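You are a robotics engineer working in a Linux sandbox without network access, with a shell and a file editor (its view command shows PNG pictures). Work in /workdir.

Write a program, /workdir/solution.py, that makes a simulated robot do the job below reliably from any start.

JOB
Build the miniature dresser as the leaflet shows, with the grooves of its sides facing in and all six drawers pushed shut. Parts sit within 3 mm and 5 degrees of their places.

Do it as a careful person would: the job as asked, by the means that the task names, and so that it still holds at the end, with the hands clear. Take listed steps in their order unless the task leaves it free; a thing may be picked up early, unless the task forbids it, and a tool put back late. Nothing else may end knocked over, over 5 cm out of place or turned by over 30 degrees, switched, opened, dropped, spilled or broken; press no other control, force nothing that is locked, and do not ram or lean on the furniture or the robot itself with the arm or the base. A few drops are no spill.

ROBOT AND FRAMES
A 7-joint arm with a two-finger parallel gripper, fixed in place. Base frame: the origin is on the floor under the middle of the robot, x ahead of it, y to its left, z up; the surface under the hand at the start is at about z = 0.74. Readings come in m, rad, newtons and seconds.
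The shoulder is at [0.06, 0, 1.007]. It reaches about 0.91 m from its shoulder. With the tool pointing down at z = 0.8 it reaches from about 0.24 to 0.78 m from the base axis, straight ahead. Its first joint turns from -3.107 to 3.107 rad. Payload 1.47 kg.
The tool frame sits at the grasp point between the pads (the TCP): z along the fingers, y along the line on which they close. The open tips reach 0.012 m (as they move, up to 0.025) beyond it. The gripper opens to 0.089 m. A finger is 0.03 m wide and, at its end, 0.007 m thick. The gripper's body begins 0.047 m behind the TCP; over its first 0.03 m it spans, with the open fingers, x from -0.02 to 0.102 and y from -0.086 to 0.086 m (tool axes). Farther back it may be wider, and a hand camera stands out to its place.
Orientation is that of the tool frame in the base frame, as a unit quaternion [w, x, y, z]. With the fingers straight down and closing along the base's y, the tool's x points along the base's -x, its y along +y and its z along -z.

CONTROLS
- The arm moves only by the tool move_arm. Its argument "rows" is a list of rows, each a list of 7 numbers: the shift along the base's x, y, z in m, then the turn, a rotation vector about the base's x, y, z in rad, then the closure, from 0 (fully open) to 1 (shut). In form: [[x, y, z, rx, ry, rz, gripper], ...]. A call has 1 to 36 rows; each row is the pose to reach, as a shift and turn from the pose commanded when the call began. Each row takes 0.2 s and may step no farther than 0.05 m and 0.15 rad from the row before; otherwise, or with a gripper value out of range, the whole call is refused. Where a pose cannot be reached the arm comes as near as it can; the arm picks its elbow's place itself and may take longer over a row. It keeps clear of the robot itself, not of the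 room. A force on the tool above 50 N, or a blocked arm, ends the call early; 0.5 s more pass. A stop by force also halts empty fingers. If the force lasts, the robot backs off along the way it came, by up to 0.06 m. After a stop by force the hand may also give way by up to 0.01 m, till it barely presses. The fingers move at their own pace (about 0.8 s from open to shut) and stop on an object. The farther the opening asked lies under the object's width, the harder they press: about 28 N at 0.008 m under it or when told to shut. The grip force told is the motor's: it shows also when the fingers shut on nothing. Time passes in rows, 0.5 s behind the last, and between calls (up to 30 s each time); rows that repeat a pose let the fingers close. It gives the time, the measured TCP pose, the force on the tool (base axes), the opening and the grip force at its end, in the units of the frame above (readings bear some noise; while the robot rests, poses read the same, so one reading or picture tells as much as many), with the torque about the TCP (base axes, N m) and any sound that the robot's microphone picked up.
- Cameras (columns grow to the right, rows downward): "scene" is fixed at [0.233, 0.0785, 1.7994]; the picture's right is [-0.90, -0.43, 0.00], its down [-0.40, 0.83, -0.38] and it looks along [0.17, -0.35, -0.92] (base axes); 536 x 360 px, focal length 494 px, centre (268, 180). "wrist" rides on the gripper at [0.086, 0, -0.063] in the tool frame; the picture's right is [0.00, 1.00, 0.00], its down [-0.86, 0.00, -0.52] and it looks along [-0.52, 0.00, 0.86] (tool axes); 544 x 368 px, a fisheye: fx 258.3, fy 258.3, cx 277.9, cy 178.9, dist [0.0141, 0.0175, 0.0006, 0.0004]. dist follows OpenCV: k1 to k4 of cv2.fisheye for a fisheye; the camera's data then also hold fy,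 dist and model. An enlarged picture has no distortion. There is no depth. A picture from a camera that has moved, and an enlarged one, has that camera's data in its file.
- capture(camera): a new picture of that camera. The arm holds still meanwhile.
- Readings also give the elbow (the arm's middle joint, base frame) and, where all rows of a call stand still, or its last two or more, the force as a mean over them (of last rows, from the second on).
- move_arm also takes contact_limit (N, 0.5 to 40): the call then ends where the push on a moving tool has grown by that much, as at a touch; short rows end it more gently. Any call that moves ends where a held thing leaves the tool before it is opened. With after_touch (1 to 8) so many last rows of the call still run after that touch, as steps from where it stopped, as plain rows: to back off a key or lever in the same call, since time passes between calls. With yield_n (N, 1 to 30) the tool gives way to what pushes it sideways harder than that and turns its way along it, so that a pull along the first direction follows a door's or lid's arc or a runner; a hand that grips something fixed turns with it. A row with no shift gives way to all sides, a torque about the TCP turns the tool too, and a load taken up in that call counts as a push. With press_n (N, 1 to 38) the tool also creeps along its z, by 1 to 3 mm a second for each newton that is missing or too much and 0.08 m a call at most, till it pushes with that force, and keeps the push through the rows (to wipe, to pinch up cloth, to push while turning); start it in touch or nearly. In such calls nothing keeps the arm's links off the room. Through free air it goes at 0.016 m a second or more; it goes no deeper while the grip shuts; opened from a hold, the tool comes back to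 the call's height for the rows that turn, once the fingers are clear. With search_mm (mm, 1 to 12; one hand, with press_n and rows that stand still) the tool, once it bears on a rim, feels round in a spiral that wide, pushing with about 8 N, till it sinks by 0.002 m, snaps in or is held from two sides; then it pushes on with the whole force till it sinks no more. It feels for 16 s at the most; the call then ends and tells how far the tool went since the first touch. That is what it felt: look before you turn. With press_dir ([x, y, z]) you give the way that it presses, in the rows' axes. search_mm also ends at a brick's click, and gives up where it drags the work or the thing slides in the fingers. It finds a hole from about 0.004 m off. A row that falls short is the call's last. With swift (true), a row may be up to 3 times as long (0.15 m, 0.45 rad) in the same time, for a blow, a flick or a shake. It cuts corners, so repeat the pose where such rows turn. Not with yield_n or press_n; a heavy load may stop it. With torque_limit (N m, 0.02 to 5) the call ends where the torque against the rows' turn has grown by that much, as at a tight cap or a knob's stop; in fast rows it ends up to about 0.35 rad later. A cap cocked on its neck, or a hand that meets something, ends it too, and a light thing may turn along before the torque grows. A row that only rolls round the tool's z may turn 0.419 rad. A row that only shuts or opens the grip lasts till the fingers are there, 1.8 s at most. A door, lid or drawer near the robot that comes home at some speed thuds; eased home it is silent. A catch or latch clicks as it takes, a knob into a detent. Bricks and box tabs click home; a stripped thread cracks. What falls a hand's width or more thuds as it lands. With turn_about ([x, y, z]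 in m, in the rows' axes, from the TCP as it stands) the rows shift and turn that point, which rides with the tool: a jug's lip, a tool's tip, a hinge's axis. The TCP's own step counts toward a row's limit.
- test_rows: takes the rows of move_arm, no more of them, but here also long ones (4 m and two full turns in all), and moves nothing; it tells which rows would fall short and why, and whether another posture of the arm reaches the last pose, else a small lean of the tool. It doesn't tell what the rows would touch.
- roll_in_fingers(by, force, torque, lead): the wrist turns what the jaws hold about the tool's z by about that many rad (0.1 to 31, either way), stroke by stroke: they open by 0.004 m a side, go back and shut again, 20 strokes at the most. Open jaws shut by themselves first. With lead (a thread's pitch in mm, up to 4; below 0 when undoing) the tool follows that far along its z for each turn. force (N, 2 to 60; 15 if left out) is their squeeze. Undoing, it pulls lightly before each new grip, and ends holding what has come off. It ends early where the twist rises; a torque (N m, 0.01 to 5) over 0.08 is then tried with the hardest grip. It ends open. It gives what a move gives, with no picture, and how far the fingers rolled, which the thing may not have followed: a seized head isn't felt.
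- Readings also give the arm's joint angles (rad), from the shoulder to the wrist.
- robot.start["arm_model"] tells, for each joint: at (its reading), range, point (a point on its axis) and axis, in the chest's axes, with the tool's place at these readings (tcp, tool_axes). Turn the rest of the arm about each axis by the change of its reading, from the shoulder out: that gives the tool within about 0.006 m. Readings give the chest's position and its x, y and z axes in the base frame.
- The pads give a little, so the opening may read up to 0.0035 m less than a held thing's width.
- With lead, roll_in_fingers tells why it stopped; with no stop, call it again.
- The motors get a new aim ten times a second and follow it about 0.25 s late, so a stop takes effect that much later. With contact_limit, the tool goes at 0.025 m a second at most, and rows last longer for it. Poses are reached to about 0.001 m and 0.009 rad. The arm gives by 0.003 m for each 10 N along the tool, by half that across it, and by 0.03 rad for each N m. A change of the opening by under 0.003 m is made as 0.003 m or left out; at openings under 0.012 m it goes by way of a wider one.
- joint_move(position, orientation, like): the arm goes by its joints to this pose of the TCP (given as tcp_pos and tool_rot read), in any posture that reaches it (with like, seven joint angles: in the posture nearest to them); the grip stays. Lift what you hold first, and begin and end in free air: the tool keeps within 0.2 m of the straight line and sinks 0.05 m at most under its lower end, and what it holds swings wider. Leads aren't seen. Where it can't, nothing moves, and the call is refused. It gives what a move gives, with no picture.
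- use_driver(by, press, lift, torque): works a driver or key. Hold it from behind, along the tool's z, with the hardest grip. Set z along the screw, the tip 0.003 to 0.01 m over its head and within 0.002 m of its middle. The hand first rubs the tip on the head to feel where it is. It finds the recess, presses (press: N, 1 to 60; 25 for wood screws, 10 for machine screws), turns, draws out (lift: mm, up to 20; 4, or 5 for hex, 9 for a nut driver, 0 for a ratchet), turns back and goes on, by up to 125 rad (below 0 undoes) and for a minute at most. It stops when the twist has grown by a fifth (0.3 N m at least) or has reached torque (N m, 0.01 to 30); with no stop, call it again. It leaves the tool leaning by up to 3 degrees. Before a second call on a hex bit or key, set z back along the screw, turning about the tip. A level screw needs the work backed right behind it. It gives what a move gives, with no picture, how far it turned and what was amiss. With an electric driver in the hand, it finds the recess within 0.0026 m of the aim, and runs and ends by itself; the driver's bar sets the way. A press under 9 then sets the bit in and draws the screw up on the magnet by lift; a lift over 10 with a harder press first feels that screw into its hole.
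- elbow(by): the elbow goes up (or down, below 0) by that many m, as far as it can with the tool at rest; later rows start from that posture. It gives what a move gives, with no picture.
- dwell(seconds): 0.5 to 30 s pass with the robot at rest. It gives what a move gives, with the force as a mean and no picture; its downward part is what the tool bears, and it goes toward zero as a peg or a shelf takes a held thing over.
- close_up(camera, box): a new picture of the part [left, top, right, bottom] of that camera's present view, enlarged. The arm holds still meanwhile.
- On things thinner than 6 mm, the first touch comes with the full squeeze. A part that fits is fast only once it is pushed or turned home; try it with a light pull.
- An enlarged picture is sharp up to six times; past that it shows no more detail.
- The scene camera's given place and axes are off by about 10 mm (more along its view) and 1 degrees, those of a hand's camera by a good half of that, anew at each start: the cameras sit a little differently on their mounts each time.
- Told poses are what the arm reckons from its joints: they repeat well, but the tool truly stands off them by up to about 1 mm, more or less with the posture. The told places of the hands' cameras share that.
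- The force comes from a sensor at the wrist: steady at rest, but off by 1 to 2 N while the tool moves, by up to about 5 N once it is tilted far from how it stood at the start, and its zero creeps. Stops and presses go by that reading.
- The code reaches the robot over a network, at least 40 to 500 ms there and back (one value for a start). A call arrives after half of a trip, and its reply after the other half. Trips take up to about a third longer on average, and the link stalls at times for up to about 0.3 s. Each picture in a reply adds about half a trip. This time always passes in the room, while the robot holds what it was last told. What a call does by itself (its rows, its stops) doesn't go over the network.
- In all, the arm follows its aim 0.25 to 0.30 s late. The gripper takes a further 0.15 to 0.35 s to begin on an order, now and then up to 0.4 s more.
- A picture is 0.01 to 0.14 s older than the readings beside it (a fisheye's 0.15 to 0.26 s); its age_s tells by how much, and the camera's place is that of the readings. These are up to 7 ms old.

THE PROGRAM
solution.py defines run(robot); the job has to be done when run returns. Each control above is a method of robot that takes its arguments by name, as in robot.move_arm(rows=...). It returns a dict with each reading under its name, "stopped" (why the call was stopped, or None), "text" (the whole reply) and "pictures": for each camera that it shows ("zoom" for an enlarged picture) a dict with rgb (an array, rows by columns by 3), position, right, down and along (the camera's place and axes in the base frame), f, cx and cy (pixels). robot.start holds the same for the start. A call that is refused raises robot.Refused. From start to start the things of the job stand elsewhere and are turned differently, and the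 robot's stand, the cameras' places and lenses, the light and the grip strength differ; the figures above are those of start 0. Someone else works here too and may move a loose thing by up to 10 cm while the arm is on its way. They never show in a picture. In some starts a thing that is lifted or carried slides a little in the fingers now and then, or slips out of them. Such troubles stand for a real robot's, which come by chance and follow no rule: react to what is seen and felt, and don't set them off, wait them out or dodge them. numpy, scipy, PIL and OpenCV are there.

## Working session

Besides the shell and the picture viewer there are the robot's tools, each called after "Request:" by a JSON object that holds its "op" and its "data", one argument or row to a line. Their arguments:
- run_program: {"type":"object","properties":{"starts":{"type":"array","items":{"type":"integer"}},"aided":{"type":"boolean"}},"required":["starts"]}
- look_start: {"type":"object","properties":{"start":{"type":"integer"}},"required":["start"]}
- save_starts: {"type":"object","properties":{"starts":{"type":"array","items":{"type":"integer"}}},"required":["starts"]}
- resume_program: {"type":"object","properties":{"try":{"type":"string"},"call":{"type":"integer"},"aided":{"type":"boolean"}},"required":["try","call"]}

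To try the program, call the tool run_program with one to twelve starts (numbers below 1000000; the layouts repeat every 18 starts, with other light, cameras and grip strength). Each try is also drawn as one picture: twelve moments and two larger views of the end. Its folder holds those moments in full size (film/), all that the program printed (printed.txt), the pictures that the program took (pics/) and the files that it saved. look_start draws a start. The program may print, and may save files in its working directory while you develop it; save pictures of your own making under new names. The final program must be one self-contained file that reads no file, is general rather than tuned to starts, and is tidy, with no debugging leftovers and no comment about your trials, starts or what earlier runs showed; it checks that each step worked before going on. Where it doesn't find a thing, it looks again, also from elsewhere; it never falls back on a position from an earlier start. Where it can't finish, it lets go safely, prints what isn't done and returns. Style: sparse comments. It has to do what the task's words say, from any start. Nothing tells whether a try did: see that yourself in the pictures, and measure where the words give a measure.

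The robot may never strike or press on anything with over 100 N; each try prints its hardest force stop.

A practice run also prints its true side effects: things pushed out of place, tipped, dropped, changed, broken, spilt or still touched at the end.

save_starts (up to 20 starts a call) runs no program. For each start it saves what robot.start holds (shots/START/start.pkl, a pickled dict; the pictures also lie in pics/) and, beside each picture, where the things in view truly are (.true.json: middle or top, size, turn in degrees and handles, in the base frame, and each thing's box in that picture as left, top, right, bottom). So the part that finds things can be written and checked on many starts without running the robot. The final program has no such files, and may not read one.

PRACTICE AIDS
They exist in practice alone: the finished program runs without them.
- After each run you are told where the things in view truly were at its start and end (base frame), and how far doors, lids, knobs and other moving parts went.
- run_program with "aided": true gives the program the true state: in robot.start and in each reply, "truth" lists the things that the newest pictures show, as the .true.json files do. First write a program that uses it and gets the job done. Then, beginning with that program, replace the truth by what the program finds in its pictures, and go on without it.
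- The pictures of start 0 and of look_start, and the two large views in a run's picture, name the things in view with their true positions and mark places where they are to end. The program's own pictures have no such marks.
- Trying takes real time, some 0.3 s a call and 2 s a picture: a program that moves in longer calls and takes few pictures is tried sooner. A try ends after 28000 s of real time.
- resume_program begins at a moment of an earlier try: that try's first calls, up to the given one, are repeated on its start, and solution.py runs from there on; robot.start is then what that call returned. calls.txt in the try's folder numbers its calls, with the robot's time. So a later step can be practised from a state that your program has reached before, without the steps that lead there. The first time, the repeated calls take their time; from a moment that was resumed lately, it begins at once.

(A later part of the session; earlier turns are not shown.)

```bash
cd /workdir && wc -l src/*.py && cat mk.sh && cat src/10_geom.py src/20_parts.py src/25_kinds.py
```

```text
  179 src/10_geom.py
   78 src/20_parts.py
  120 src/25_kinds.py
  186 src/30_vision.py
  104 src/35_search.py
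  170 src/40_arm.py
  228 src/50_bench.py
  182 src/60_scout.py
  149 src/65_plan.py
  340 src/70_job.py
 1736 total
#!/bin/bash
cd /workdir; cat src/*.py "$@" > solution.py; python3 -c "import solution" && wc -l solution.py
"""Builds the miniature dresser: finds each part in pictures, fits it by sight and touch, and checks it."""
import collections
import copy
import itertools

import cv2
import numpy as np
from scipy.optimize import least_squares
from scipy.spatial import ConvexHull, cKDTree
from scipy.spatial.transform import Rotation
from scipy.stats import theilslopes

MM = 0.001
DEG = np.pi / 180
inv = np.linalg.inv
norm = np.linalg.norm


# ---------------------------------------------------------------- frames

def frame(rot=None, pos=(0, 0, 0)):
    m = np.eye(4)
    if rot is not None:
        m[:3, :3] = rot
    m[:3, 3] = pos
    return m


def shift(x=0.0, y=0.0, z=0.0):
    """A translation given in mm."""
    return frame(pos=(x * MM, y * MM, z * MM))


def turn(axis, degrees):
    return frame(Rotation.from_euler(axis, degrees, degrees=True).as_matrix())


def twist(d):
    return frame(cv2.Rodrigues(np.array(d[3:6], float))[0], d[:3])


def rotvec(m):
    return Rotation.from_matrix(m[:3, :3]).as_rotvec()


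def apply(m, points):
    return points @ m[:3, :3].T + m[:3, 3]


def gap(a, b):
    """Distance (mm) and angle (degrees) between two poses."""
    d = inv(a) @ b
    return norm(d[:3, 3]) / MM, norm(rotvec(d)) / DEG


def level(m):
    return frame(pos=m[:3, 3]) @ turn("z", np.arctan2(m[1, 0], m[0, 0]) / DEG)


def spread(*values):
    """Three lengths in mm and three angles in degrees, as a vector in m and rad."""
    return np.array(values, float) * np.repeat([MM, DEG], 3)


# ---------------------------------------------------------------- solids

class Solid:
    """A convex solid through a row of polygons (mm)."""

    def __init__(self, rings):
        rings = np.array(rings, float) * MM
        self.points = rings.reshape(-1, 3)
        self.edges = np.array([(r[i - 1], r[i]) for r in rings for i in range(len(r))]
                              + [pair for a, b in zip(rings, rings[1:]) for pair in zip(a, b)])
        self.planes = np.unique(ConvexHull(self.points).equations.round(7), axis=0)

    def depth(self, points):
        """Negative inside; outside it is a lower bound of the distance."""
        return (points @ self.planes[:, :3].T + self.planes[:, 3]).max(axis=-1)

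    def span(self, eye, points, grow):
        """Where each ray from the eye (0) to its point (1) enters and leaves the solid."""
        room = grow - self.planes[:, :3] @ eye - self.planes[:, 3]
        rate = (points - eye) @ self.planes[:, :3].T
        t = room / np.where(np.abs(rate) < 1e-12, 1e-12, rate)
        return np.where(rate <= -1e-12, t, 0).max(axis=1), np.where(rate > -1e-12, t, 1).min(axis=1).clip(None, 1)


def pm(width, middle=0.0):
    return middle - width / 2, middle + width / 2


def loft(axis, *sections):
    """A solid through rectangles, each given by its place along the axis and its two other ranges."""
    return Solid([[np.insert(np.array([u[i], v[j]], float), axis, at) for i, j in ((0, 0), (1, 0), (1, 1), (0, 1))]
                  for at, u, v in sections])


def box(x, y, z):
    return loft(2, (z[0], x, y), (z[1], x, y))


def lathe(height, *sections):
    """A round solid along y, from pairs of place and radius."""
    angles = np.arange(18) * 20 * DEG
    return Solid([np.c_[r * np.cos(angles), y + 0 * angles, height + r * np.sin(angles)] for y, r in sections])


class Body:
    """Convex solids less holes."""

    def __init__(self, solids, holes=()):
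        self.solids, self.holes = list(solids), list(holes)
        self.corners = np.vstack([s.points for s in self.solids])
        self.low, self.high = self.corners.min(axis=0), self.corners.max(axis=0)
        self.middle = (self.low + self.high) / 2
        self.radius = norm(self.corners - self.middle, axis=1).max()

    def distance(self, points):
        """A lower bound of the points' least distance from the solids, in mm."""
        near = points[((points > self.low - 0.03) & (points < self.high + 0.03)).all(axis=1)]
        return min(30.0, *(s.depth(near).min() / MM for s in self.solids)) if len(near) else 30.0

    def contains(self, points):
        inside = np.any([s.depth(points) < 1e-7 for s in self.solids], axis=0)
        for hole in self.holes:
            inside &= hole.depth(points) > 1e-6
        return inside

    def hides(self, eye, points):
        """Which points this body hides from the eye (all in its own frame)."""
        hidden = np.zeros(len(points), bool)
        cuts = [h.span(eye, points, 0.05 * MM) for h in self.holes]
        for solid in self.solids:
            a, b = solid.span(eye, points, -0.05 * MM)
            inside = b - a
            for c, d in cuts:
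                inside = inside - (np.minimum(b, d) - np.maximum(a, c)).clip(0)
            hidden |= inside > 1e-4
        return hidden


class Shape(Body):
    """A body with short edge pieces for matching against pictures, and surface points for clearance."""

    def __init__(self, solids, holes=()):
        super().__init__(solids, holes)
        segments = np.vstack([s.edges for s in self.solids + self.holes])
        lengths = norm(segments[:, 1] - segments[:, 0], axis=1)
        counts = np.ceil(lengths / MM - 1e-6).astype(int)
        edge = np.repeat(np.arange(len(counts)), counts)
        rank = np.concatenate([np.arange(n) for n in counts])
        share = (rank + 0.5) / counts[edge]
        along = (segments[edge, 1] - segments[edge, 0]) / lengths[edge, None]
        points = segments[edge, 0] + along * (share * lengths[edge])[:, None]
        u = np.cross(along, [0.36, 0.48, 0.8])
        u /= norm(u, axis=1)[:, None]
        angles = np.arange(90) * 4 * DEG + 0.05
        around = u[:, None] * np.cos(angles)[:, None] + np.cross(along, u)[:, None] * np.sin(angles)[:, None]
        wood = self.contains(points[:, None] + 0.08 * MM * around)
        bend = np.abs(wood.mean(axis=1) - 0.5) * 360
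        keep = (bend > 15) & (bend < 170)
        keep &= np.isin(np.arange(len(keep)), np.unique(points.round(6), axis=0, return_index=True)[1])
        self.points, self.along, self.around, self.wood = points[keep], along[keep], around[keep], wood[keep]
        self.rank, self.bend, self.length = (rank - counts[edge] // 2)[keep], bend[keep], lengths[edge][keep] / MM
        self.group, self.stress = np.abs(self.along).argmax(axis=1), np.ones(3)
        grid = np.stack(np.meshgrid(*(np.linspace(a, b, 2 + int((b - a) / (6 * MM)))
                                      for a, b in zip(self.low, self.high))), axis=-1).reshape(-1, 3)
        self.skin = np.vstack([self.corners, self.points[self.rank % 4 == 0], grid[self.contains(grid)]])
        core = np.random.default_rng(0).uniform(self.low + 1.5 * MM, self.high - 1.5 * MM, (400, 3))
        self.core = core[self.contains(core)][:120]

    def stressed(self, *stress):
        """The same shape, with its edges along x, y and z counting by these factors."""
        other = copy.copy(self)
        other.stress = np.array(stress)
        return other


# ---------------------------------------------------------------- the kit and the hand (mm)
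# The dresser's frame lies in the middle of the base's top: x to the right, y to the back, z up.

WORKTOP, BOARD, TABLE, ABOVE_ALL = 740.0, -20.0, -29.0, 105.0
STANDOFF = 60.0
HEIGHT, GROOVES, GROOVE = 90.2, (29.5, 61.2), 5.1
DOWN = frame([[0, -1, 0], [-1, 0, 0], [0, 0, -1]])
CAMERA = frame([[0, -0.856, -0.517], [1, 0, 0], [0, -0.517, 0.856]], (0.086, 0, -0.063))


def panel(thick, faces):
    return Shape([box(pm(thick), pm(48), (0, HEIGHT)),
                  loft(2, (-12.8, pm(thick - 4), pm(28)), (-9.8, pm(thick), pm(32)), (0, pm(thick), pm(32))),
                  loft(2, (HEIGHT, pm(thick), pm(20)), (HEIGHT + 7, pm(thick), pm(20)),
                       (HEIGHT + 10, pm(thick - 4), pm(16)))],
                 [box(pm(3, s * (thick - 3) / 2), pm(48), pm(GROOVE, z)) for s in faces for z in GROOVES])


def rail():
    xs = np.linspace(-62, 62, 13)
    tops = 16.4 + 4.6 * np.cos(xs * np.pi / 62)
    return Shape([loft(0, (a, pm(5), (0, h)), (b, pm(5), (0, k))) for a, b, h, k in zip(xs, xs[1:], tops, tops[1:])]
                 + [loft(2, (-8, pm(11.4, x), pm(2.4)), (-6, pm(14, x), pm(5)), (0, pm(14, x), pm(5)))
                    for x in (-31, 31)])


MORTISES = ((-61, 8.5), (0, 10.5), (61, 8.5))
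BASE = Shape([box(pm(148), pm(66), (BOARD, 0))],
             [box(pm(w, x), pm(32.5, -3), (-14, 0)) for x, w in MORTISES] + [box(pm(130.6), pm(4.5, 23.6), (-12, 0))])
SIDE, DIVIDER, RAIL = panel(8, [1]), panel(10, [-1, 1]), rail()
BACK = Shape([loft(2, (0, pm(128.3), pm(2.3)), (1.6, pm(130), pm(4)), (100.4, pm(130), pm(4)),
                   (102, pm(130), pm(2.3)))])
TOP = Shape([box(pm(144), pm(58), (0, 9))],
            [box(pm(w, x), pm(20.5, -2), (0, 9)) for x, w in MORTISES]
            + [box(pm(14.5, x), pm(5.5, 19), (0, 9)) for x in (-31, 31)])
SHELF = Shape([loft(1, (-24, pm(55), pm(2.1)), (-22.2, pm(57.4), pm(4.5)), (22.2, pm(57.4), pm(4.5)),
                    (24, pm(55), pm(2.1)))])
DRAWER = Shape([loft(1, (-24, pm(51), (0, 26)), (21.75, pm(51), (0, 26)), (24, pm(48), (1.5, 24.5)))],
               [box(pm(45), (-19.1, 19.4), (3, 26))])
KNOB = [lathe(13, (-32.2, 3.6), (-29.6, 4.6), (-26.3, 2.1)), lathe(13, (-26.3, 2.1), (-24, 2.1))]
DECK = box(pm(846), (-222, 99), (TABLE, BOARD))


def leaflet(left, right, foot):
    """The room that the leaflet takes up as it leans back on its stand."""
    return loft(2, (TABLE, (left, right), (foot, foot + 210)), (275, (left, right), (foot + 165, foot + 210)))


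def tip(opening):
    """How far the fingertips reach beyond the TCP at this opening."""
    return np.sqrt(55 ** 2 - (opening / 2 - 9) ** 2) - 30


class Hand(Body):
    """Fingers, gripper, camera and wrist at one opening, in the tool's frame."""

    made = {}

    def __init__(self, opening):
        end, solids = tip(opening), []
        for s in (-1, 1):
            def out(a, b):
                return sorted((s * (opening / 2 + a), s * (opening / 2 + b)))
            solids += [box(pm(30), out(0, 7), (end - 20, end)), box(pm(30), out(0, 13), (end - 42, end - 20)),
                       box(pm(36), out(2, 19), (-50, end - 39)), box(pm(24), out(2, 34), (-62, end - 52))]
        self.shown = Body(solids + [box((-20, 29), pm(70), (-60, -47))])
        super().__init__(solids + [box(pm(40), pm(max(110, opening + 84)), (-77, -47)),
                                   box((20, 102), pm(44), (-90, -47)), box(pm(84), pm(120), (-150, -77)),
                                   box(pm(130), pm(130), (-320, -150))])

    @classmethod
    def at(cls, opening):
        key = round(opening)
        if key not in cls.made:
            cls.made[key] = cls(key)
        return cls.made[key]


class Grasp:
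    """A hold on a part: the tool's pose in the part's frame, and the width between the pads."""

    def __init__(self, pose, width, cost=0.0):
        self.pose, self.width, self.cost = pose, width, cost


def pinch(pads, side, lean, width, cost):
    """A grasp from the middle of the pads, the camera's side (0 is the front) and the lean towards it."""
    return Grasp(shift(*pads) @ turn("z", side) @ DOWN @ turn("y", -lean) @ shift(z=10 - tip(width)), width, cost)


def handles(shape):
    """Grasps all round a small part, for moving it to a better place."""
    size, found = (shape.high - shape.low) / MM, []
    for side, lean in itertools.product((0, 90, 180, 270), (0, 20, -20, 45, -45, 135, -135)):
        width, depth = size[:2] if side % 180 == 0 else size[1::-1]
        corner = [0, -np.sign(lean) * (depth / 2 - 9) * (abs(lean) > 20), np.sign(90 - abs(lean)) * (size[2] / 2 - 6)]
        if width < 70:
            found.append(pinch(shape.middle / MM + apply(turn("z", side), corner), side, lean, width, abs(lean) / 45))
    return found


class Kind:
    """A sort of part: its shape, wood and number, the turns that leave it the same, how it rests and is held."""

    def __init__(self, name, shape, wood, count=0, same="", rests=(), grasps=(), knob=None):
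        self.name, self.shape, self.wood, self.count = name, shape, np.array(wood), count
        self.rests, self.grasps = rests, list(grasps)
        self.bulk = Shape(shape.solids + knob, shape.holes) if knob else shape
        self.front = Shape(knob) if knob else shape
        self.same = [np.eye(4)] + [self.turned(axis, 180) for axis in same]
        width, depth, _ = shape.high - shape.low
        self.thin = depth < 6 * MM
        self.turns = [self.turned("z", yaw) @ self.turned("x", flip) for flip in (0, 180)
                      for yaw in range(0, 360, 90 if abs(width - depth) < 5 * MM else 180)]
        self.twins = [self]

    def turned(self, axis, degrees):
        centre = frame(pos=self.shape.middle)
        return centre @ turn(axis, degrees) @ inv(centre)


# Hues as log(R/G) and log(G/B) less the board's, each with its spread.
RED, DARK, PALE = ((0.42, 0.12), (0.12, 0.16)), ((0.08, -0.08), (0.07, 0.05)), ((0.07, 0.14), (0.1, 0.11))
UPRIGHT, BACK_DOWN, SIDE_DOWN = np.eye(4), turn("x", -90), turn("y", 90)
TUMBLED = [BACK_DOWN, SIDE_DOWN, turn("y", -90), turn("x", 180), turn("xy", (90, 20)), turn("xy", (90, -20))]
BY_EDGES = [pinch((0, 0, HEIGHT - below), side, lean, 48, abs(lean) / 25) for side in (90, 270)
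            for lean, below in ((0, 22), (12, 22), (-12, 22), (25, 22), (-25, 22), (45, 12), (-45, 12))]

KINDS = {k.name: k for k in (
    Kind("base", BASE, DARK),
    Kind("side", SIDE, RED, 2, "", [(UPRIGHT, 0), (SIDE_DOWN, 0)], BY_EDGES),
    Kind("divider", DIVIDER, RED, 1, "z", [(UPRIGHT, 0), (SIDE_DOWN, 0)], BY_EDGES),
    Kind("back", BACK, PALE, 1, "xyz", [(turn("x", 3), 0), (BACK_DOWN, 0)],
         [pinch((x, 0, 87), side, lean, 4, abs(lean) / 25 + (x * (180 - side) < 0) / 2)
          for x in (-31, 31) for side in (90, 270) for lean in (0, 12, -12, 22, -22)]),
    Kind("top", TOP, DARK, 1, "y", [(UPRIGHT, 9), (UPRIGHT, 0)],
         [pinch((0, 0, z), side, lean, 58, abs(lean) / 15)
          for side in (90, 270) for lean, z in ((0, 8), (0, 11), (10, 10), (-10, 10))]),
    Kind("shelf", SHELF, PALE, 4, "xyz", [(UPRIGHT, 9), (UPRIGHT, 0)],
         [pinch((0, -25, 5.3), 0, lean, 57.4, abs(lean - 10) / 10) for lean in (10, 6, 14, 0)]),
    Kind("drawer", DRAWER, PALE, 6, "", [(UPRIGHT, 0), (UPRIGHT, -9)] + [(rot, 0) for rot in TUMBLED],
         [pinch((0, -21, z), 0, lean, 51, abs(lean - 15) / 15)
          for lean, z in ((15, 18), (8, 17), (25, 19.5), (35, 20.5))], KNOB),
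    Kind("rail", RAIL, RED, 1, "z", [(UPRIGHT, 0), (BACK_DOWN, 0)],
         [pinch((0, 0, 15), side, lean, 5, abs(lean) / 20) for side in (90, 270) for lean in (0, 12, -12)]))}
KINDS["side"].twins = KINDS["divider"].twins = [KINDS["side"], KINDS["divider"]]
HANDLES = {KINDS[name]: handles(KINDS[name].shape) for name in ("top", "shelf", "drawer")}
HANDLES[KINDS["drawer"]] += [pinch(pads, side + about, lean, wall, 1 + abs(lean) / 45)
                             for pads, side, wall in (((-24, 0, 25), 0, 3), ((24, 0, 25), 0, 3), ((0, 21.7, 25), 90, 4.6))
                             for about in (0, 180) for lean in (0, 18, -18, 50, -50)]


# Offsets for one try after another: along the camera's line of sight, where doubt is greatest, and across it.
NUDGES = ((0, 0), (0, 0), (1.2, 0), (-1.2, 0), (0, 0.8), (0, -0.8), (2.4, 0), (-2.4, 0))


class Slot:
    """Where a part belongs. It engages `stroke` mm before its seat and is let go at one of the `stops`."""

    def __init__(self, name, seat, stroke, stops=(0,), aside=0.0):
        self.name, self.kind, self.seat = name, KINDS[name.split()[-1]], seat
        self.stroke, self.stops, self.slides = stroke, stops, stops[0] > 0
        self.out = np.array([0, -1, 0] if self.slides else [0, 0, 1])
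        self.approach = shift(y=aside) @ self.at(stroke + 15)
        self.nudges = [shift(b, 0, a) if self.slides else shift(a, b) for a, b in NUDGES]

    def at(self, out):
        return shift(*(self.out * out)) @ self.seat


COLUMNS = (("left", -31), ("right", 31))
FLOORS = (0.0, *(z + 2.0 for z in GROOVES))
SLOTS = ([Slot("left side", shift(-61, -3), 12.8), Slot("right side", shift(61, -3) @ turn("z", 180), 12.8),
          Slot("divider", shift(0, -3), 12.8), Slot("back", shift(0, 23.6, -12), 12, aside=4),
          Slot("top", shift(0, -1, HEIGHT), 10)]
         + [Slot(f"{tier} {column} shelf", shift(x, -3, z), 48, (25, 29))
            for tier, z in zip(("lower", "upper"), GROOVES) for column, x in COLUMNS]
         + [Slot(f"{tier} {column} drawer", shift(x, -3, z + 0.4), 48, (26, 30))
            for tier, z in zip(("bottom", "middle", "upper"), FLOORS) for column, x in COLUMNS]
         + [Slot("rail", shift(0, 18, HEIGHT + 9), 8)])


class Part:
    def __init__(self, kind, pose):
        self.kind, self.pose, self.slot, self.moves = kind, pose, None, 0

    @property
    def centre(self):
        return apply(self.pose, self.kind.shape.middle)

    @property
    def corners(self):
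        return apply(self.pose, self.kind.bulk.corners)

    def shown_in(self, views, share=0.5):
        return [v for v in views if v.within(v.project(self.corners)).mean() > share]
```

```bash
cd /workdir && cat src/70_job.py
```

```text
# ---------------------------------------------------------------- the job

class Builder(Planner):
    """Takes the parts and fits them. `place` is the dresser's pose as the last picture had it, which cancels the
    errors of the arm and the camera."""

    def __init__(self, robot):
        super().__init__(robot)
        self.pick, self.lost, self.place, self.done = None, None, self.site, set()

    # ------------------------------------------------------------ taking and setting down

    def sight(self, part):
        """Measures a loose part from close by. False if it lies otherwise than was thought."""
        view, was, kind = self.arm.look_at(part.corners, 11), part.pose, part.kind
        sigma = (1.5, 3, 0.6, 4, 0.3, 3) if kind.thin else (3, 3, 1.5, 2, 2, 3)
        fit = self.study(part, view, frame(self.site[:3, :3], part.centre), sigma)
        part.pose = fit.pose
        if fit.support < (0.45 if self.likeness(part, [view]) > 0.25 else 0.65):
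            part.pose = was
            raise Trouble(f"the {kind.name} isn't where it was")
        if kind.name in ("side", "drawer") and not self.identify(part, [view], 8):
            return False
        part.pose = fit.pose
        return np.abs(part.corners - apply(was, kind.bulk.corners)).max() < 6 * MM

    def take(self, pick):
        """Picks a part up. False if it has to be planned anew."""
        arm, part, width = self.arm, pick.part, pick.grasp.width
        self.pick, part.pose = pick, pick.pose
        self.travel(pick.tool @ shift(z=-STANDOFF), pick.joints)
        arm.grip(width + 2 * pick.room)
        if not self.sight(part):
            return False
        pick.pose, pick.tool = part.pose, part.pose @ pick.grasp.pose
        if arm.move((pick.tool @ shift(z=-45), 10), (pick.tool, 5), touch=6):
            arm.grip(max(0.0, width - 9))
            if self.gripping():
                self.held, self.hold = part, inv(arm.pose) @ part.pose
                pick.hold = self.hold
                arm.go(shift(z=25) @ arm.aim, 5)
                self.check_hold(10)
                return True
            arm.grip(width + 2 * pick.room)
        arm.go(pick.tool @ shift(z=-STANDOFF), 8)
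        raise Trouble(f"the fingers didn't get hold of the {part.kind.name}")

    def gripping(self):
        return abs(self.arm.opening - self.pick.grasp.width) < 2.4

    def check_hold(self, margin, need=0.35):
        """Measures how the held part sits in the fingers, and gives the picture."""
        part, kind = self.held, self.held.kind
        view = self.arm.look_at(apply(self.arm.pose @ self.hold, kind.shape.corners), margin)
        # An edge-on view tells little, so each such fit starts from the hold as it was taken, lest errors add up.
        part.pose, pads = view.tool @ (self.pick.hold if kind.thin else self.hold), view.tool @ shift(z=12)
        doubts = [(1, 1, 2, 1, 0.8, 1)] if kind.thin else [
            (0.8, 0.4, 0.7, 0.4, 0.6, 0.6), (0.85, 0.03, (2, 0.4, 2, 0.6, 3, 1)), (0.58, 0.08, (7, 0.5, 7, 1, 10, 1.5))]
        fit = widen(lambda sigma: self.study(part, view, pads, sigma), *doubts)
        if fit.support < need or not self.gripping():
            raise Trouble(f"the {kind.name} isn't seen in the fingers")
        if fit.support > 0.35:
            part.pose, self.hold = fit.pose, inv(view.tool) @ fit.pose
        return view

    def let_go(self, way=None):
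        """Opens the fingers and draws back, along the tool or by this shift."""
        arm, part, self.held = self.arm, self.held, None
        part.pose = arm.pose @ self.hold
        arm.grip(self.pick.grasp.width + 8)
        arm.go(arm.aim @ shift(z=-STANDOFF) if way is None else way @ arm.aim, 8)

    def set_down(self, pose, seed=None):
        tool = pose @ inv(self.hold)
        way = self.strain([shift(z=25) @ tool, tool])
        if not way and seed is None:
            raise Trouble("the place is out of reach")
        self.travel(shift(z=25) @ tool, way.joints if way else seed)
        self.check_hold(10, need=0)
        tool = pose @ inv(self.hold)
        self.arm.move((shift(z=15) @ tool, 4), (shift(z=5) @ tool, 4), (shift(z=-1.5) @ tool, 1), touch=4)
        self.let_go()

    def make_room(self, slot):
        """Moves a part to a free place, to take it better or to get it out of the way."""
        wanted = [p for p in self.loose if p.kind is slot.kind]
        centres = [p.centre for p in wanted] + [(self.site @ slot.approach)[:3, 3]]
        blockers = self.blockers(slot, slot.kind.grasps[0])

        def rank(part):
            return 0.05 * part.moves - (part in blockers) + min(norm(part.centre - c) for c in centres)

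        for part in sorted((p for p in self.loose if wanted and p.kind in HANDLES and rank(p) < 0.2), key=rank):
            if found := self.plan_move(slot, part):
                if self.take(found[0]):
                    part.moves += 1
                    self.set_down(found[1])
                return
        raise Trouble(f"no {slot.kind.name} can be brought to its place")

    # ------------------------------------------------------------ fitting

    def locate(self, view, slot):
        """Takes the dresser's pose from a view. False if the view doesn't show it."""
        fit = self.match(view, slot)
        shown = fit.support > (0.36 if gap(fit.pose, self.place)[0] < 2 else 0.47)
        if shown:
            self.place = fit.pose
            self.follow(fit.pose)
        return shown

    def tool_for(self, pose):
        return self.place @ pose @ inv(self.hold)

    def outward(self, slot, distance):
        return shift(*(self.site[:3, :3] @ slot.out * distance))

    def standing(self, slot):
        """How far each corner of the held part stands out from its seat (mm)."""
        corners, pose = slot.kind.shape.corners, inv(self.place) @ self.arm.pose @ self.hold
        return (apply(pose, corners) - apply(slot.seat, corners)) @ slot.out / MM

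    def gauge(self, slot):
        """Measures the held part and the dresser in one picture. False if it doesn't show the dresser."""
        return self.locate(self.check_hold(20), slot)

    def line_up(self, slot):
        for first in (True, False, False, False):
            if not self.gauge(slot) and first:
                raise Trouble("the dresser isn't where it was")
            goal = self.tool_for(slot.at(slot.stroke + 2.5))
            length, angle = gap(self.arm.pose, goal)
            self.arm.move((goal, 3), touch=6)
            if length < 2.5 and angle < 1.2:
                return

    def feed(self, slot, nudge, *legs):
        self.arm.move(*((self.tool_for(nudge @ slot.at(out)), pace) for out, pace in legs), touch=5)
        self.gauge(slot)
        return self.standing(slot)

    def back_out(self, slot, clear):
        """Draws the held part straight out, till it is this far (mm) from engaging."""
        self.arm.go(self.outward(slot, max(0.0, slot.stroke + clear - self.standing(slot).min())) @ self.arm.aim, 2.5)

    def push_in(self, slot, stop):
        """Lines the held part up and feeds it in, backing out for another try where it catches."""
        for nudge in slot.nudges:
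            self.line_up(slot)
            if slot.slides:
                out = self.feed(slot, nudge, (slot.stroke + 1.5, 1), (slot.stroke - 7, 1))
                if out.mean() < slot.stroke - 3.5:
                    out = self.feed(slot, nudge, (stop, 2))
            else:
                out = self.feed(slot, nudge, (slot.stroke + 1.5, 1), (slot.stroke - 5, 1), (2, 2.5), (-1.5, 1))
            if out.max() < (stop + 9 if slot.slides else slot.stroke - 5):
                return out.mean()
            self.back_out(slot, 4)
        raise Trouble("it doesn't go in")

    def shut(self, slot, out):
        """Pushes a shelf or drawer home with the fingertips, one each side of the knob."""
        arm, opening = self.arm, 22
        height, overlap, end = (9, 0, 0) if slot.kind.name == "drawer" else (-1, 3, 0.3)
        for lean in (18, 15, 24):
            tips = shift(0, -24, height) @ DOWN @ turn("y", -lean) @ shift(15, 0, overlap - tip(opening))
            ready, near, flush, home = (self.place @ slot.at(d) @ tips for d in (out + 18, out + 3, min(out, 3), end))
            if way := self.strain([ready, home]):
                arm.grip(opening)
                self.travel(ready, way.joints)
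                arm.move((near, 5), (flush, 2.5), (home, 1), touch=9)
                arm.go(shift(z=42) @ self.outward(slot, 28) @ arm.aim, 10)
                arm.grip(72)
                return
        raise Trouble("the fingers can't reach it to push it shut")

    def spot(self, part, view):
        """The pose of a fitted part in the dresser's frame, if the view shows it in or before its place."""
        slot, kind, was = part.slot, part.kind, part.pose
        if slot.slides:
            guesses = [(0, kind.front, (0.4, 4, 0.25, 0.3, 0.3, 0.5))]
            guesses += [(out, kind.bulk, (0.6, 5, 0.8, 2, 0.5, 1.5)) for out in (12, 24, 36)]
        else:
            guesses = [(0, kind.bulk, (1, 1.5, 1.5, 1.5, 1, 1)), (slot.stroke / 2, kind.bulk, (3, 3, 5, 3, 3, 2))]
        for out, shape, sigma in guesses:
            part.pose = self.place @ slot.at(out)
            fit = self.measure(part, [view], sigma, shape)
            part.pose = was
            if fit.support > (0.6 if out else 0.48):
                return inv(self.place) @ fit.pose
        return None

    def examine(self, part):
        """How far a fitted part stands out of its place (mm), and whether it sits well. Doubt gets a second look."""
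        slot, middle, verdicts = part.slot, part.kind.shape.middle, []
        for sides in ((), (0, 20, -20), (-35, 35, -60, 60)):
            if sides and not self.visit(self.vantage(part.centre, 230, side, 12) for side in sides):
                continue
            view = self.arm.look_at(apply(self.site @ slot.seat, part.kind.bulk.corners), 22)
            seen = self.spot(part, view) if self.locate(view, slot) else None
            if seen is not None:
                offset, angle = (apply(seen, middle) - apply(slot.seat, middle)) / MM, gap(seen, slot.seat)[1]
                out = offset @ slot.out
                sits = -3.2 < out < 2.3 and norm(offset - out * slot.out) < 2.5 and angle < 4
                part.pose = self.site @ (slot.seat if sits and angle < 0.8 else seen)
                verdicts.append((out, sits))
                if sits or slot.slides or len(verdicts) > 1:
                    break
        if not verdicts:
            self.lost = part
            raise Trouble("it isn't seen in its place")
        return verdicts[-1]

    def confirm(self, part):
        """Checks a fitted part. One that slides is pushed again if need be; any other is then taken anew."""
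        slot = part.slot
        self.done.discard(slot)
        out, sits = self.examine(part)
        for _ in range(2):
            if slot.slides and out > 1.5:
                self.shut(slot, out)
                out, sits = self.examine(part)
        if not sits:
            part.slot = slot if slot.slides else None
            raise Trouble("it doesn't sit in its place")
        self.done.add(slot)

    def install(self, slot):
        part = self.held
        way = self.way_in(slot, part, Grasp(inv(self.hold), self.pick.grasp.width), -3)
        if not way:
            raise Trouble("it can't be fitted as it is held")
        self.place = self.site
        self.travel(self.tool_for(slot.approach), way.joints)
        try:
            out = self.push_in(slot, way.stop)
        except (Trouble, self.robot.Refused):
            self.back_out(slot, 18)
            raise
        part.slot = slot
        self.let_go(self.outward(slot, 38) if slot.slides else None)
        if slot.slides:
            self.shut(slot, out)
        part.pose = self.site @ slot.seat

    # ------------------------------------------------------------ the steps

    def step(self, slot):
        """Does the next thing that this slot needs."""
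        if fitted := [p for p in self.parts if p.slot is slot]:
            self.confirm(fitted[0])
        elif pick := self.plan(slot, [p for p in self.loose if p.kind is slot.kind]):
            if self.take(pick):
                self.install(slot)
        else:
            self.make_room(slot)

    def recover(self, slot):
        """Puts back what is still held, and looks again where things may have changed."""
        pick, centre = self.pick, self.arm.pose[:3, 3]
        if self.held and self.gripping():
            self.failed.append(pick.tool)
            self.set_down(pick.pose, pick.joints)
            centre = pick.part.centre
        elif pick and not self.held:
            self.failed.append(pick.tool)
        lost, self.held, self.lost, self.pick = self.held or self.lost, None, None, None
        count = len(self.parts) + (not any(p.kind is slot.kind and p.slot in (None, slot) for p in self.parts))
        if lost:
            self.parts.remove(lost)
        self.review(count, centre)
        self.find_dresser(slot)
        if lost and lost.kind is slot.kind and self.lacking(slot.kind) and len(self.parts) < count:
            lost.slot, lost.pose = slot, self.site @ slot.seat
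            self.parts.append(lost)

    def fill(self, slot):
        self.pick, self.failed, self.setbacks, troubled = None, [], 0, False
        for _ in range(20):
            try:
                if troubled:
                    self.recover(slot)
                troubled = False
                self.step(slot)
            except (Trouble, self.robot.Refused) as trouble:
                print(f"{slot.name}: {trouble}")
                self.setbacks, troubled = self.setbacks + 1, True
            if slot in self.done or self.setbacks > 6:
                break
        if slot not in self.done:
            raise Trouble(f"the {slot.name} couldn't be fitted")

    def prepare(self):
        for last in (False, False, True):
            try:
                self.find_base()
                self.calibrate()
                break
            except Trouble:
                if last:
                    raise
        self.review(len(SLOTS))
        self.holders = [p.corners for p in self.parts if p.kind.name != "drawer"]

    def assemble(self):
        """Fills the slots in the leaflet's order, then checks the drawers once more from the front."""
        for slot in SLOTS:
            if slot not in self.done:
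                self.fill(slot)
        self.visit(self.vantage(apply(self.site, np.array([0, -27, 45]) * MM), 220, side, 12) for side in (0, 20, -20))
        for slot in SLOTS:
            if slot.kind.name == "drawer":
                self.fill(slot)

    def build(self):
        self.prepare()
        self.assemble()

    def withdraw(self):
        """Sets down what is still held, and takes the hand well clear."""
        if self.held and self.gripping():
            try:
                self.set_down(self.pick.pose, self.pick.joints)
            except Trouble:
                if self.held:
                    self.arm.move((shift(z=-350) @ self.arm.aim, 5), touch=4)
                    self.let_go()
        self.held = None
        self.overlook(self.base.centre, 380)


def run(robot):
    builder = Builder(robot)
    for task in (builder.build, builder.withdraw):
        try:
            task()
        except (Trouble, robot.Refused) as trouble:
            print(f"Stopped: {trouble}.")
    undone = [slot.name for slot in SLOTS if slot not in builder.done]
    print(f"Not done: {', '.join(undone)}." if undone else "The dresser is built and its drawers are shut.")
```

```bash
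cd /workdir && cat src/40_arm.py src/50_bench.py
```

```text
# ---------------------------------------------------------------- the arm

class Trouble(Exception):
    """A step didn't work out; the caller looks again and retries."""


class Chain:
    """The arm's kinematics, for choosing postures."""

    def __init__(self, start):
        model = start["arm_model"]
        chest = frame(np.transpose(start["chest axes"]), start["chest position"])
        self.at, (self.low, self.high) = np.array(model["at"]), np.transpose(model["range"])
        self.points, self.axes = apply(chest, np.array(model["point"])), np.array(model["axis"]) @ chest[:3, :3].T
        self.axes /= norm(self.axes, axis=1)[:, None]
        self.tool = chest @ frame(Rotation.from_matrix(np.transpose(model["tool_axes"])).as_matrix(), model["tcp"])
        self.shoulder = self.points[0]

    def forward(self, joints):
        m, points, axes = np.eye(4), [], []
        for point, axis, angle in zip(self.points, self.axes, joints - self.at):
            points.append(apply(m, point))
            axes.append(m[:3, :3] @ axis)
            rot = cv2.Rodrigues(axis * angle)[0]
            m = m @ frame(rot, point - rot @ point)
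        return m @ self.tool, np.array(points), np.array(axes)

    def solve(self, goal, seed):
        """Joints for the pose, with the elbow as upright as the limits allow; None if out of reach."""
        low, high = self.low + 0.1, self.high - 0.1
        # The arm bridges the small gap in its wrist's roll by itself, with a swing of the elbow.
        low[3], low[6], high[6] = 0.62, -3.19, 3.19
        q, lean = np.clip(seed, low, high), 0.004 * np.array([0, 0, 1, 0, 0.5, 0, 0])
        for _ in range(40):
            pose, points, axes = self.forward(q)
            miss = np.r_[goal[:3, 3] - pose[:3, 3], 0.3 * cv2.Rodrigues(goal[:3, :3] @ pose[:3, :3].T)[0][:, 0]]
            rates = np.vstack([np.cross(axes, pose[:3, 3] - points).T, 0.3 * axes.T, np.diag(lean)])
            wanted, free = np.r_[miss, -lean * q], np.ones(7, bool)
            for _ in range(3):
                j = rates * free
                d = np.linalg.solve(j.T @ j + 1e-4 * np.eye(7), j.T @ wanted)
                stuck = free & ((q <= low) & (d < 0) | (q >= high) & (d > 0))
                if not stuck.any():
                    break
                free &= ~stuck
            q = np.clip(q + d * min(1.0, 0.5 / max(np.abs(d).max(), 1e-9)), low, high)
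            if np.abs(d).max() < 3e-3:
                break
        return q if norm(miss) < 2 * MM and abs(q[2]) < 1.3 else None

    def postures(self, goal):
        wrist = goal[:3, 3] - 0.25 * goal[:3, 2] - self.shoulder
        if norm(wrist) > 0.75:
            return []
        seed = np.array([np.arctan2(wrist[1], wrist[0]), 0, 0, 1.6, 0, 1.5, 0])
        x = self.forward(seed)[0][:3, :3].T @ goal[:3, 0]
        roll = np.arctan2(x[1], x[0])
        rolls = [roll] if abs(roll) < 2.4 else [roll, roll - np.sign(roll) * 2 * np.pi]
        found = [self.solve(goal, np.r_[seed[:6], r]) for r in rolls]
        return sorted((q for q in found if q is not None), key=lambda q: abs(q[2]) + 0.5 * abs(q[6]))

    def line(self, first, last, shares):
        """The tool's poses on the direct way between two postures."""
        return [self.forward(first + s * (last - first))[0] for s in shares]

    def sweep(self, first, last):
        """The poses between the ends of that way, a row apart at the most."""
        shares = np.linspace(0, 1, 21)
        poses = self.line(first, last, shares)
        rows = np.cumsum([0] + [max(np.divide(gap(a, b), (40, 7.6))) for a, b in zip(poses, poses[1:])])
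        return self.line(first, last, np.interp(np.linspace(0, rows[-1], int(rows[-1]) + 2), rows, shares)[1:-1])


def apart(a, b):
    """How much two postures differ, leaving aside turns of two joints that cancel each other."""
    d = a - b
    return np.abs([d[0] + d[2], d[1], d[3], d[5], d[4] + d[6]]).max()


def between(a, b, share):
    rot = cv2.Rodrigues(rotvec(b @ inv(a)) * share)[0]
    return frame(rot @ a[:3, :3], a[:3, 3] + (b[:3, 3] - a[:3, 3]) * share)


class Arm:
    def __init__(self, robot):
        self.robot, self.chain = robot, Chain(robot.start)
        self.closure, self.mount, self.lens = 0.0, np.eye(4), View(robot.start["pictures"]["wrist"])
        self.read(robot.start)
        self.aim = self.pose

    def read(self, reply):
        w, x, y, z = reply["tool_rot"]
        self.pose = frame(Rotation.from_quat([x, y, z, w]).as_matrix(), reply["tcp_pos"])
        self.opening = reply["gripper_width"] / MM
        self.joints, self.force = np.array(reply["joint angles"]), np.array(reply["wrist_force"])
        self.stopped = reply["stopped"]

    def move(self, *legs, touch=None):
        """Straight moves; a leg is (pose, mm for each row). True if the last pose was reached."""
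        path, last = [], self.aim
        for goal, pace in legs:
            length, angle = gap(last, goal)
            count = max(1, int(np.ceil(max(length / pace, angle / min(8.4, max(1.0, 0.4 * pace))))))
            path += [between(last, goal, (k + 1) / count) for k in range(count)]
            last = goal
        options = {"contact_limit": float(touch)} if touch else {}
        while path:
            part = list(itertools.takewhile(lambda p: gap(self.aim, p)[1] < 150, path[:36]))
            path = path[len(part):]
            rows = [[*(p[:3, 3] - self.aim[:3, 3]), *rotvec(p @ inv(self.aim)), self.closure] for p in part]
            self.read(self.robot.move_arm(rows=np.array(rows).tolist(), **options))
            self.aim = part[-1]
            length, angle = gap(self.aim, self.pose)
            if self.stopped or length > 5 or angle > 2.5:
                self.aim = self.pose
                return False
        return True

    def go(self, goal, pace=30):
        """A straight move through free air, made good once if it falls short."""
        if not self.move((goal, pace)) and (self.stopped or not self.move((goal, pace))):
            raise Trouble(f"the arm didn't get there ({self.stopped or 'out of reach'})")

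    def grip(self, opening):
        self.closure = float(np.clip(1 - opening / 88.9, 0, 1))
        self.move((self.aim, 1))

    def repose(self, joints):
        """Takes up the posture nearest to these joints, with the tool's pose unchanged."""
        x, y, z, w = Rotation.from_matrix(self.aim[:3, :3]).as_quat().tolist()
        try:
            self.read(self.robot.joint_move(position=self.aim[:3, 3].tolist(), orientation=[w, x, y, z],
                                            like=joints.tolist()))
        except self.robot.Refused:
            return
        if self.stopped:
            self.aim = self.pose
            raise Trouble(f"the arm was stopped ({self.stopped})")

    def view(self, picture):
        view = View(picture, self.pose, self.opening)
        view.pose = view.mounted(self.mount)
        return view

    def settle(self):
        self.read(self.robot.dwell(seconds=0.5))
        length, angle = gap(self.aim, self.pose)
        if length > 1.2 or angle > 0.7:
            self.aim = self.pose

    def zoom(self, middle, half):
        half = np.minimum(np.clip(half, 46, 170), np.minimum(middle, self.lens.size - middle))
        area = np.rint(np.r_[middle - half, middle + half]).astype(int).tolist()
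        return self.view(self.robot.close_up(camera="wrist", box=area)["pictures"]["zoom"])

    def look(self):
        """A wide picture of what lies before the wrist camera."""
        self.settle()
        return self.zoom(self.lens.centre, 135)

    def look_at(self, points, margin=6):
        """An enlarged wrist picture of these points, with a margin in mm."""
        self.settle()
        seen = apply(inv(self.pose @ self.mount @ CAMERA), points)
        pixels = self.lens.pixels(seen).clip([4, 4], self.lens.size - [5, 24])
        return self.zoom((pixels.min(axis=0) + pixels.max(axis=0)) / 2,
                         np.ptp(pixels, axis=0).max() / 2 + self.lens.f * margin * MM / norm(seen, axis=1).min())


# ---------------------------------------------------------------- what stands where

class Bench:
    """The known parts, with clearance checks, routes and measurements.

    `home` is the dresser's frame as it was first found, and stays with the board. The base is loose, so `site`
    follows it.
    """

    def __init__(self, robot):
        self.robot, self.arm = robot, Arm(robot)
        self.home, self.base, self.parts = np.eye(4), Part(KINDS["base"], np.eye(4)), []
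        self.held, self.hold, self.holders = None, np.eye(4), []
        self.floor, self.board_hue, self.leaflet = TABLE, None, leaflet(-330, 330, 105)
        self.failed, self.setbacks, self.dice = [], 0, np.random.default_rng(0)

    @property
    def site(self):
        return self.base.pose

    @property
    def built(self):
        return [self.base] + [p for p in self.parts if p.slot]

    @property
    def loose(self):
        return [p for p in self.parts if not p.slot and p is not self.held]

    def cloud(self, *skip):
        """Points on everything that the hand may meet."""
        sheet = np.linspace(*self.leaflet.edges.swapaxes(0, 1), 40).reshape(-1, 3)
        return np.vstack([apply(self.home, sheet)] + [apply(p.pose, p.kind.bulk.skin) for p in [self.base] + self.parts
                                                      if p is not self.held and p not in skip])

    def clearance(self, body, pose, cloud):
        corners = apply(inv(self.home) @ pose, body.corners)
        return min(body.distance(apply(inv(pose), cloud)), corners[:, 2].min() / MM - self.floor,
                   DECK.depth(corners).min() / MM, self.leaflet.depth(corners).min() / MM)

    def free(self, tool, cloud):
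        """Clearance (mm) of the hand as it is now, and of what it holds, with the tool at this pose."""
        least = self.clearance(Hand.at(self.arm.opening), tool, cloud)
        return min(least, self.clearance(self.held.kind.bulk, tool @ self.hold, cloud)) if self.held else least

    # ------------------------------------------------------------ routes

    def perch(self, tool, joints, height, cloud):
        """A roomy pose at this height, over the given one or beside it, with a free way to it and its posture."""
        rise = max(0.0, self.home[2, 3] + height * MM - tool[2, 3])
        inward = np.r_[(self.arm.chain.shoulder - tool[:3, 3])[:2], 0]
        least, best, most = min(self.free(tool, cloud), 6) - 0.5, None, 0
        for pull in sorted({0, 30 * MM, 0.3 * rise, 0.6 * rise, rise, -0.4 * rise}, key=lambda p: (p < 0, p)):
            high = frame(pos=pull * inward / norm(inward) + [0, 0, rise]) @ tool
            room = self.free(high, cloud)
            posture = self.arm.chain.solve(high, joints) if room > most else None
            if posture is not None and apart(posture, joints) < 1.2 and all(
                    self.free(between(tool, high, s), cloud) > least for s in np.linspace(0.2, 0.95, 9) ** 2):
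                best, most = (high, posture), room + 3
            if most > 28:
                break
        return best

    def route(self, goal, joints, cloud):
        """The lowest roomy way between two perches, else the least tight: its share of the room wanted, its poses
        and its last posture."""
        arm, best = self.arm, (0, None, None)
        for height in (50, 80, 120, 160, 200, 230, 260, 300, 340, 380):
            first = self.perch(arm.aim, arm.joints, height, cloud)
            second = first and self.perch(goal, joints, height, cloud)
            if second:
                way = [first[0], *arm.chain.sweep(first[1], second[1]), second[0]]
                slack = min(self.free(pose, cloud) / (12 + 50 * s * (1 - s))
                            for pose, s in zip(way, np.linspace(0, 1, len(way))))
                best = max(best, (slack, way, second[1]), key=lambda r: r[0])
                if slack > 1:
                    break
        return best

    def repose(self, joints, cloud):
        """Takes up the planned posture if the arm has strayed from it, high enough for the hand's swing."""
        arm, low = self.arm, self.arm.aim
        swing = arm.chain.line(arm.joints, joints, np.linspace(0, 1, 9))
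        for rise in (0, 40, 80, 130) if np.abs(joints - arm.joints).max() > 0.3 else ():
            up = shift(z=rise)
            if min(self.free(up @ pose, cloud) for pose in swing) > 18 and arm.chain.solve(up @ low, joints) is not None:
                if rise:
                    arm.go(up @ low)
                arm.repose(joints)
                if rise:
                    arm.go(low)
                return

    def travel(self, goal, joints, least=0.45):
        """Rises as far as needed, swings over, and comes down to the goal."""
        arm, cloud = self.arm, self.cloud()
        if apart(joints, arm.joints) > 0.35 or any(
                self.free(between(arm.aim, goal, s), cloud) < 8 for s in np.linspace(0, 1, 8)):
            slack, way, posture = self.route(goal, joints, cloud)
            if slack < least:
                raise Trouble("there is no free way")
            if not arm.move((way[0], 30), *((pose, 48 if slack > 1 else 14) for pose in way)):
                raise Trouble(f"the arm was stopped on its way ({arm.stopped or 'out of reach'})")
            self.repose(posture, cloud)
        if not np.allclose(arm.aim, goal):
            arm.go(goal)

    def vantage(self, point, distance, side, lean):
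        """The tool's pose from which the camera looks at the point from this far."""
        rot = (self.home @ turn("z", side) @ DOWN @ turn("y", -lean))[:3, :3]
        return frame(rot, point - rot @ (CAMERA @ shift(z=distance))[:3, 3])

    def posture(self, goal):
        found = self.arm.chain.postures(goal)
        return min(found, key=lambda q: 4 * abs(q[2]) + np.abs(q - self.arm.joints).max()) if found else None

    def visit(self, goals):
        """Goes to the first of these poses that can be reached in free air."""
        cloud = self.cloud()
        for goal in goals:
            joints = self.posture(goal) if self.free(goal, cloud) > 15 else None
            if joints is not None and abs(joints[2]) < 0.5 and 0.8 < joints[3] < 2.8:
                try:
                    self.travel(goal, joints, 0.8)
                    return True
                except Trouble:
                    pass
        return False

    def overlook(self, point, distance):
        """Brings the camera over a point, as upright as the reach allows and with little turning."""
        goals = [(tilt, self.vantage(point, distance, side, tilt - 31))
                 for tilt in (0, 10, 20, 30, 42) for side in range(0, 360, 30)]
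        goals.sort(key=lambda g: 5 * g[0] + gap(self.arm.aim, g[1])[1])
        return self.visit(goal for _, goal in goals)

    # ------------------------------------------------------------ measurements

    def covers(self, view, part):
        """The bodies that may hide this part in the view."""
        camera, eye, found = inv(view.pose), view.pose[:3, 3], []
        ray = part.centre - eye
        for other in ([] if part.kind is self.base.kind else [self.base]) + self.parts:
            share = np.clip((other.centre - eye) @ ray / (ray @ ray), 0, 1)
            if other is not part and (norm(eye + share * ray - other.centre)
                                      < other.kind.bulk.radius + share * part.kind.bulk.radius):
                found.append((other.kind.bulk, camera @ other.pose))
        if view.tool is not None:
            found.append((Hand.at(view.opening).shown, camera @ view.tool))
        return found

    def fit(self, parts, views, pivot, sigma, shape=None):
        """Fits these parts, as one rigid group, to the views; `motion` is how far they were off."""
        sigma = np.r_[spread(*sigma), [0.7 * MM] * 2 * len(views) * (len(views) > 1)]
        sights = [(view, shape or part.kind.bulk,
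                   lambda d, k=6 + 2 * i, a=inv(view.pose) @ pivot, b=inv(pivot) @ part.pose:
                   frame(pos=np.r_[d[k:k + 2], 0, 0, 0][:3]) @ a @ twist(d) @ b,
                   self.covers(view, part)) for i, view in enumerate(views) for part in parts]
        fit = Fit(sights, sigma)
        fit.motion = pivot @ twist(fit.d) @ inv(pivot)
        return fit

    def measure(self, part, views, sigma, shape=None):
        """Fits one part, with its doubts given in the dresser's axes."""
        fit = self.fit([part], views, frame(self.site[:3, :3], part.centre), sigma, shape)
        fit.pose = fit.motion @ part.pose
        return fit

    def study(self, part, view, pivot, sigma):
        """Fits one part to a view from the hand.

        A thin part is then seen edge on: its long edges fix its plane, and its short ones its place within that.
        """
        was, within = part.pose, np.array([True, False, True, False, True, False])
        if part.kind.thin:
            part.pose = self.fit([part], [view], pivot, np.where(within, 0.1, sigma)).motion @ was
            fit = self.fit([part], [view], pivot, np.where(within, sigma, 0.1), part.kind.shape.stressed(0.1, 3, 0.1))
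        else:
            fit = self.fit([part], [view], pivot, sigma)
        fit.pose, part.pose = fit.motion @ part.pose, was
        return fit

    def calibrate(self):
        """Looks at the base from all round, to learn its pose and how the camera truly sits on the hand."""
        views, seen = [], []
        for side, lean in ((90, -28), (45, 12), (0, -25), (-45, 12), (-90, -28), (-135, -10), (135, -10), (180, -28)):
            if len(views) < 5 and self.visit([self.vantage(self.home[:3, 3], 240, side, lean)]):
                view = self.arm.look_at(self.base.corners, 20)
                fit = self.measure(self.base, [view], (7, 7, 5, 1, 1, 1.5))
                if fit.support > 0.55:
                    views.append(view)
                    seen.append(apply(inv(view.pose) @ fit.pose, BASE.corners))
                    self.home = self.base.pose = level(between(self.home, fit.pose, 1 / len(views)))
        if len(views) < 3:
            raise Trouble("the base can't be seen well")
        home = self.home
        sigma = np.concatenate([spread(10, 10, 10, 0.1, 0.1, 3), spread(6, 6, 6, 0.7, 0.7, 0.7)]
                               + [spread(0.25, 0.25, 0.25, 0.04, 0.04, 0.04)] * len(views))
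        sights = [(view, BASE, lambda d, v=view, k=12 + 6 * i:
                   inv(v.mounted(twist(d[6:12] + d[k:k + 6]))) @ home @ twist(d[:6]), self.covers(view, self.base))
                  for i, view in enumerate(views)]

        def misses(x):
            pixels = [v.pixels(apply(pose(x * sigma), BASE.corners)) - v.pixels(corners)
                      for (v, _, pose, _), corners in zip(sights, seen)]
            return np.r_[np.ravel(pixels), x]

        fit = Fit(sights, sigma, least_squares(misses, 0 * sigma).x * sigma, search=False)
        self.home = self.base.pose = home @ twist(fit.d[:6])
        self.arm.mount = twist(fit.d[6:12])

    def follow(self, place):
        """Slides the dresser, with all that is fitted to it, over the board to this pose."""
        moved = level(inv(self.site) @ place)
        moved[2, 3] = 0
        motion = self.site @ moved @ inv(self.site)
        for part in self.built:
            part.pose = motion @ part.pose

    def match(self, view, slot):
        """Fits the dresser's carcass, as far as it stood before this slot's turn, to a view."""
        parts = [p for p in self.built if not p.slot or not (p.slot.slides or p.slot is slot)]
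        pivot = self.site @ slot.at(slot.stroke / 2)
        fit = widen(lambda sigma: self.fit(parts, [view], pivot, sigma),
                    (1.5, 1.5, 0.5, 0.1, 0.1, 0.6), (0.62, 0.04, (6, 6, 0.5, 0.1, 0.1, 3)))
        fit.pose = fit.motion @ self.site
        return fit
```

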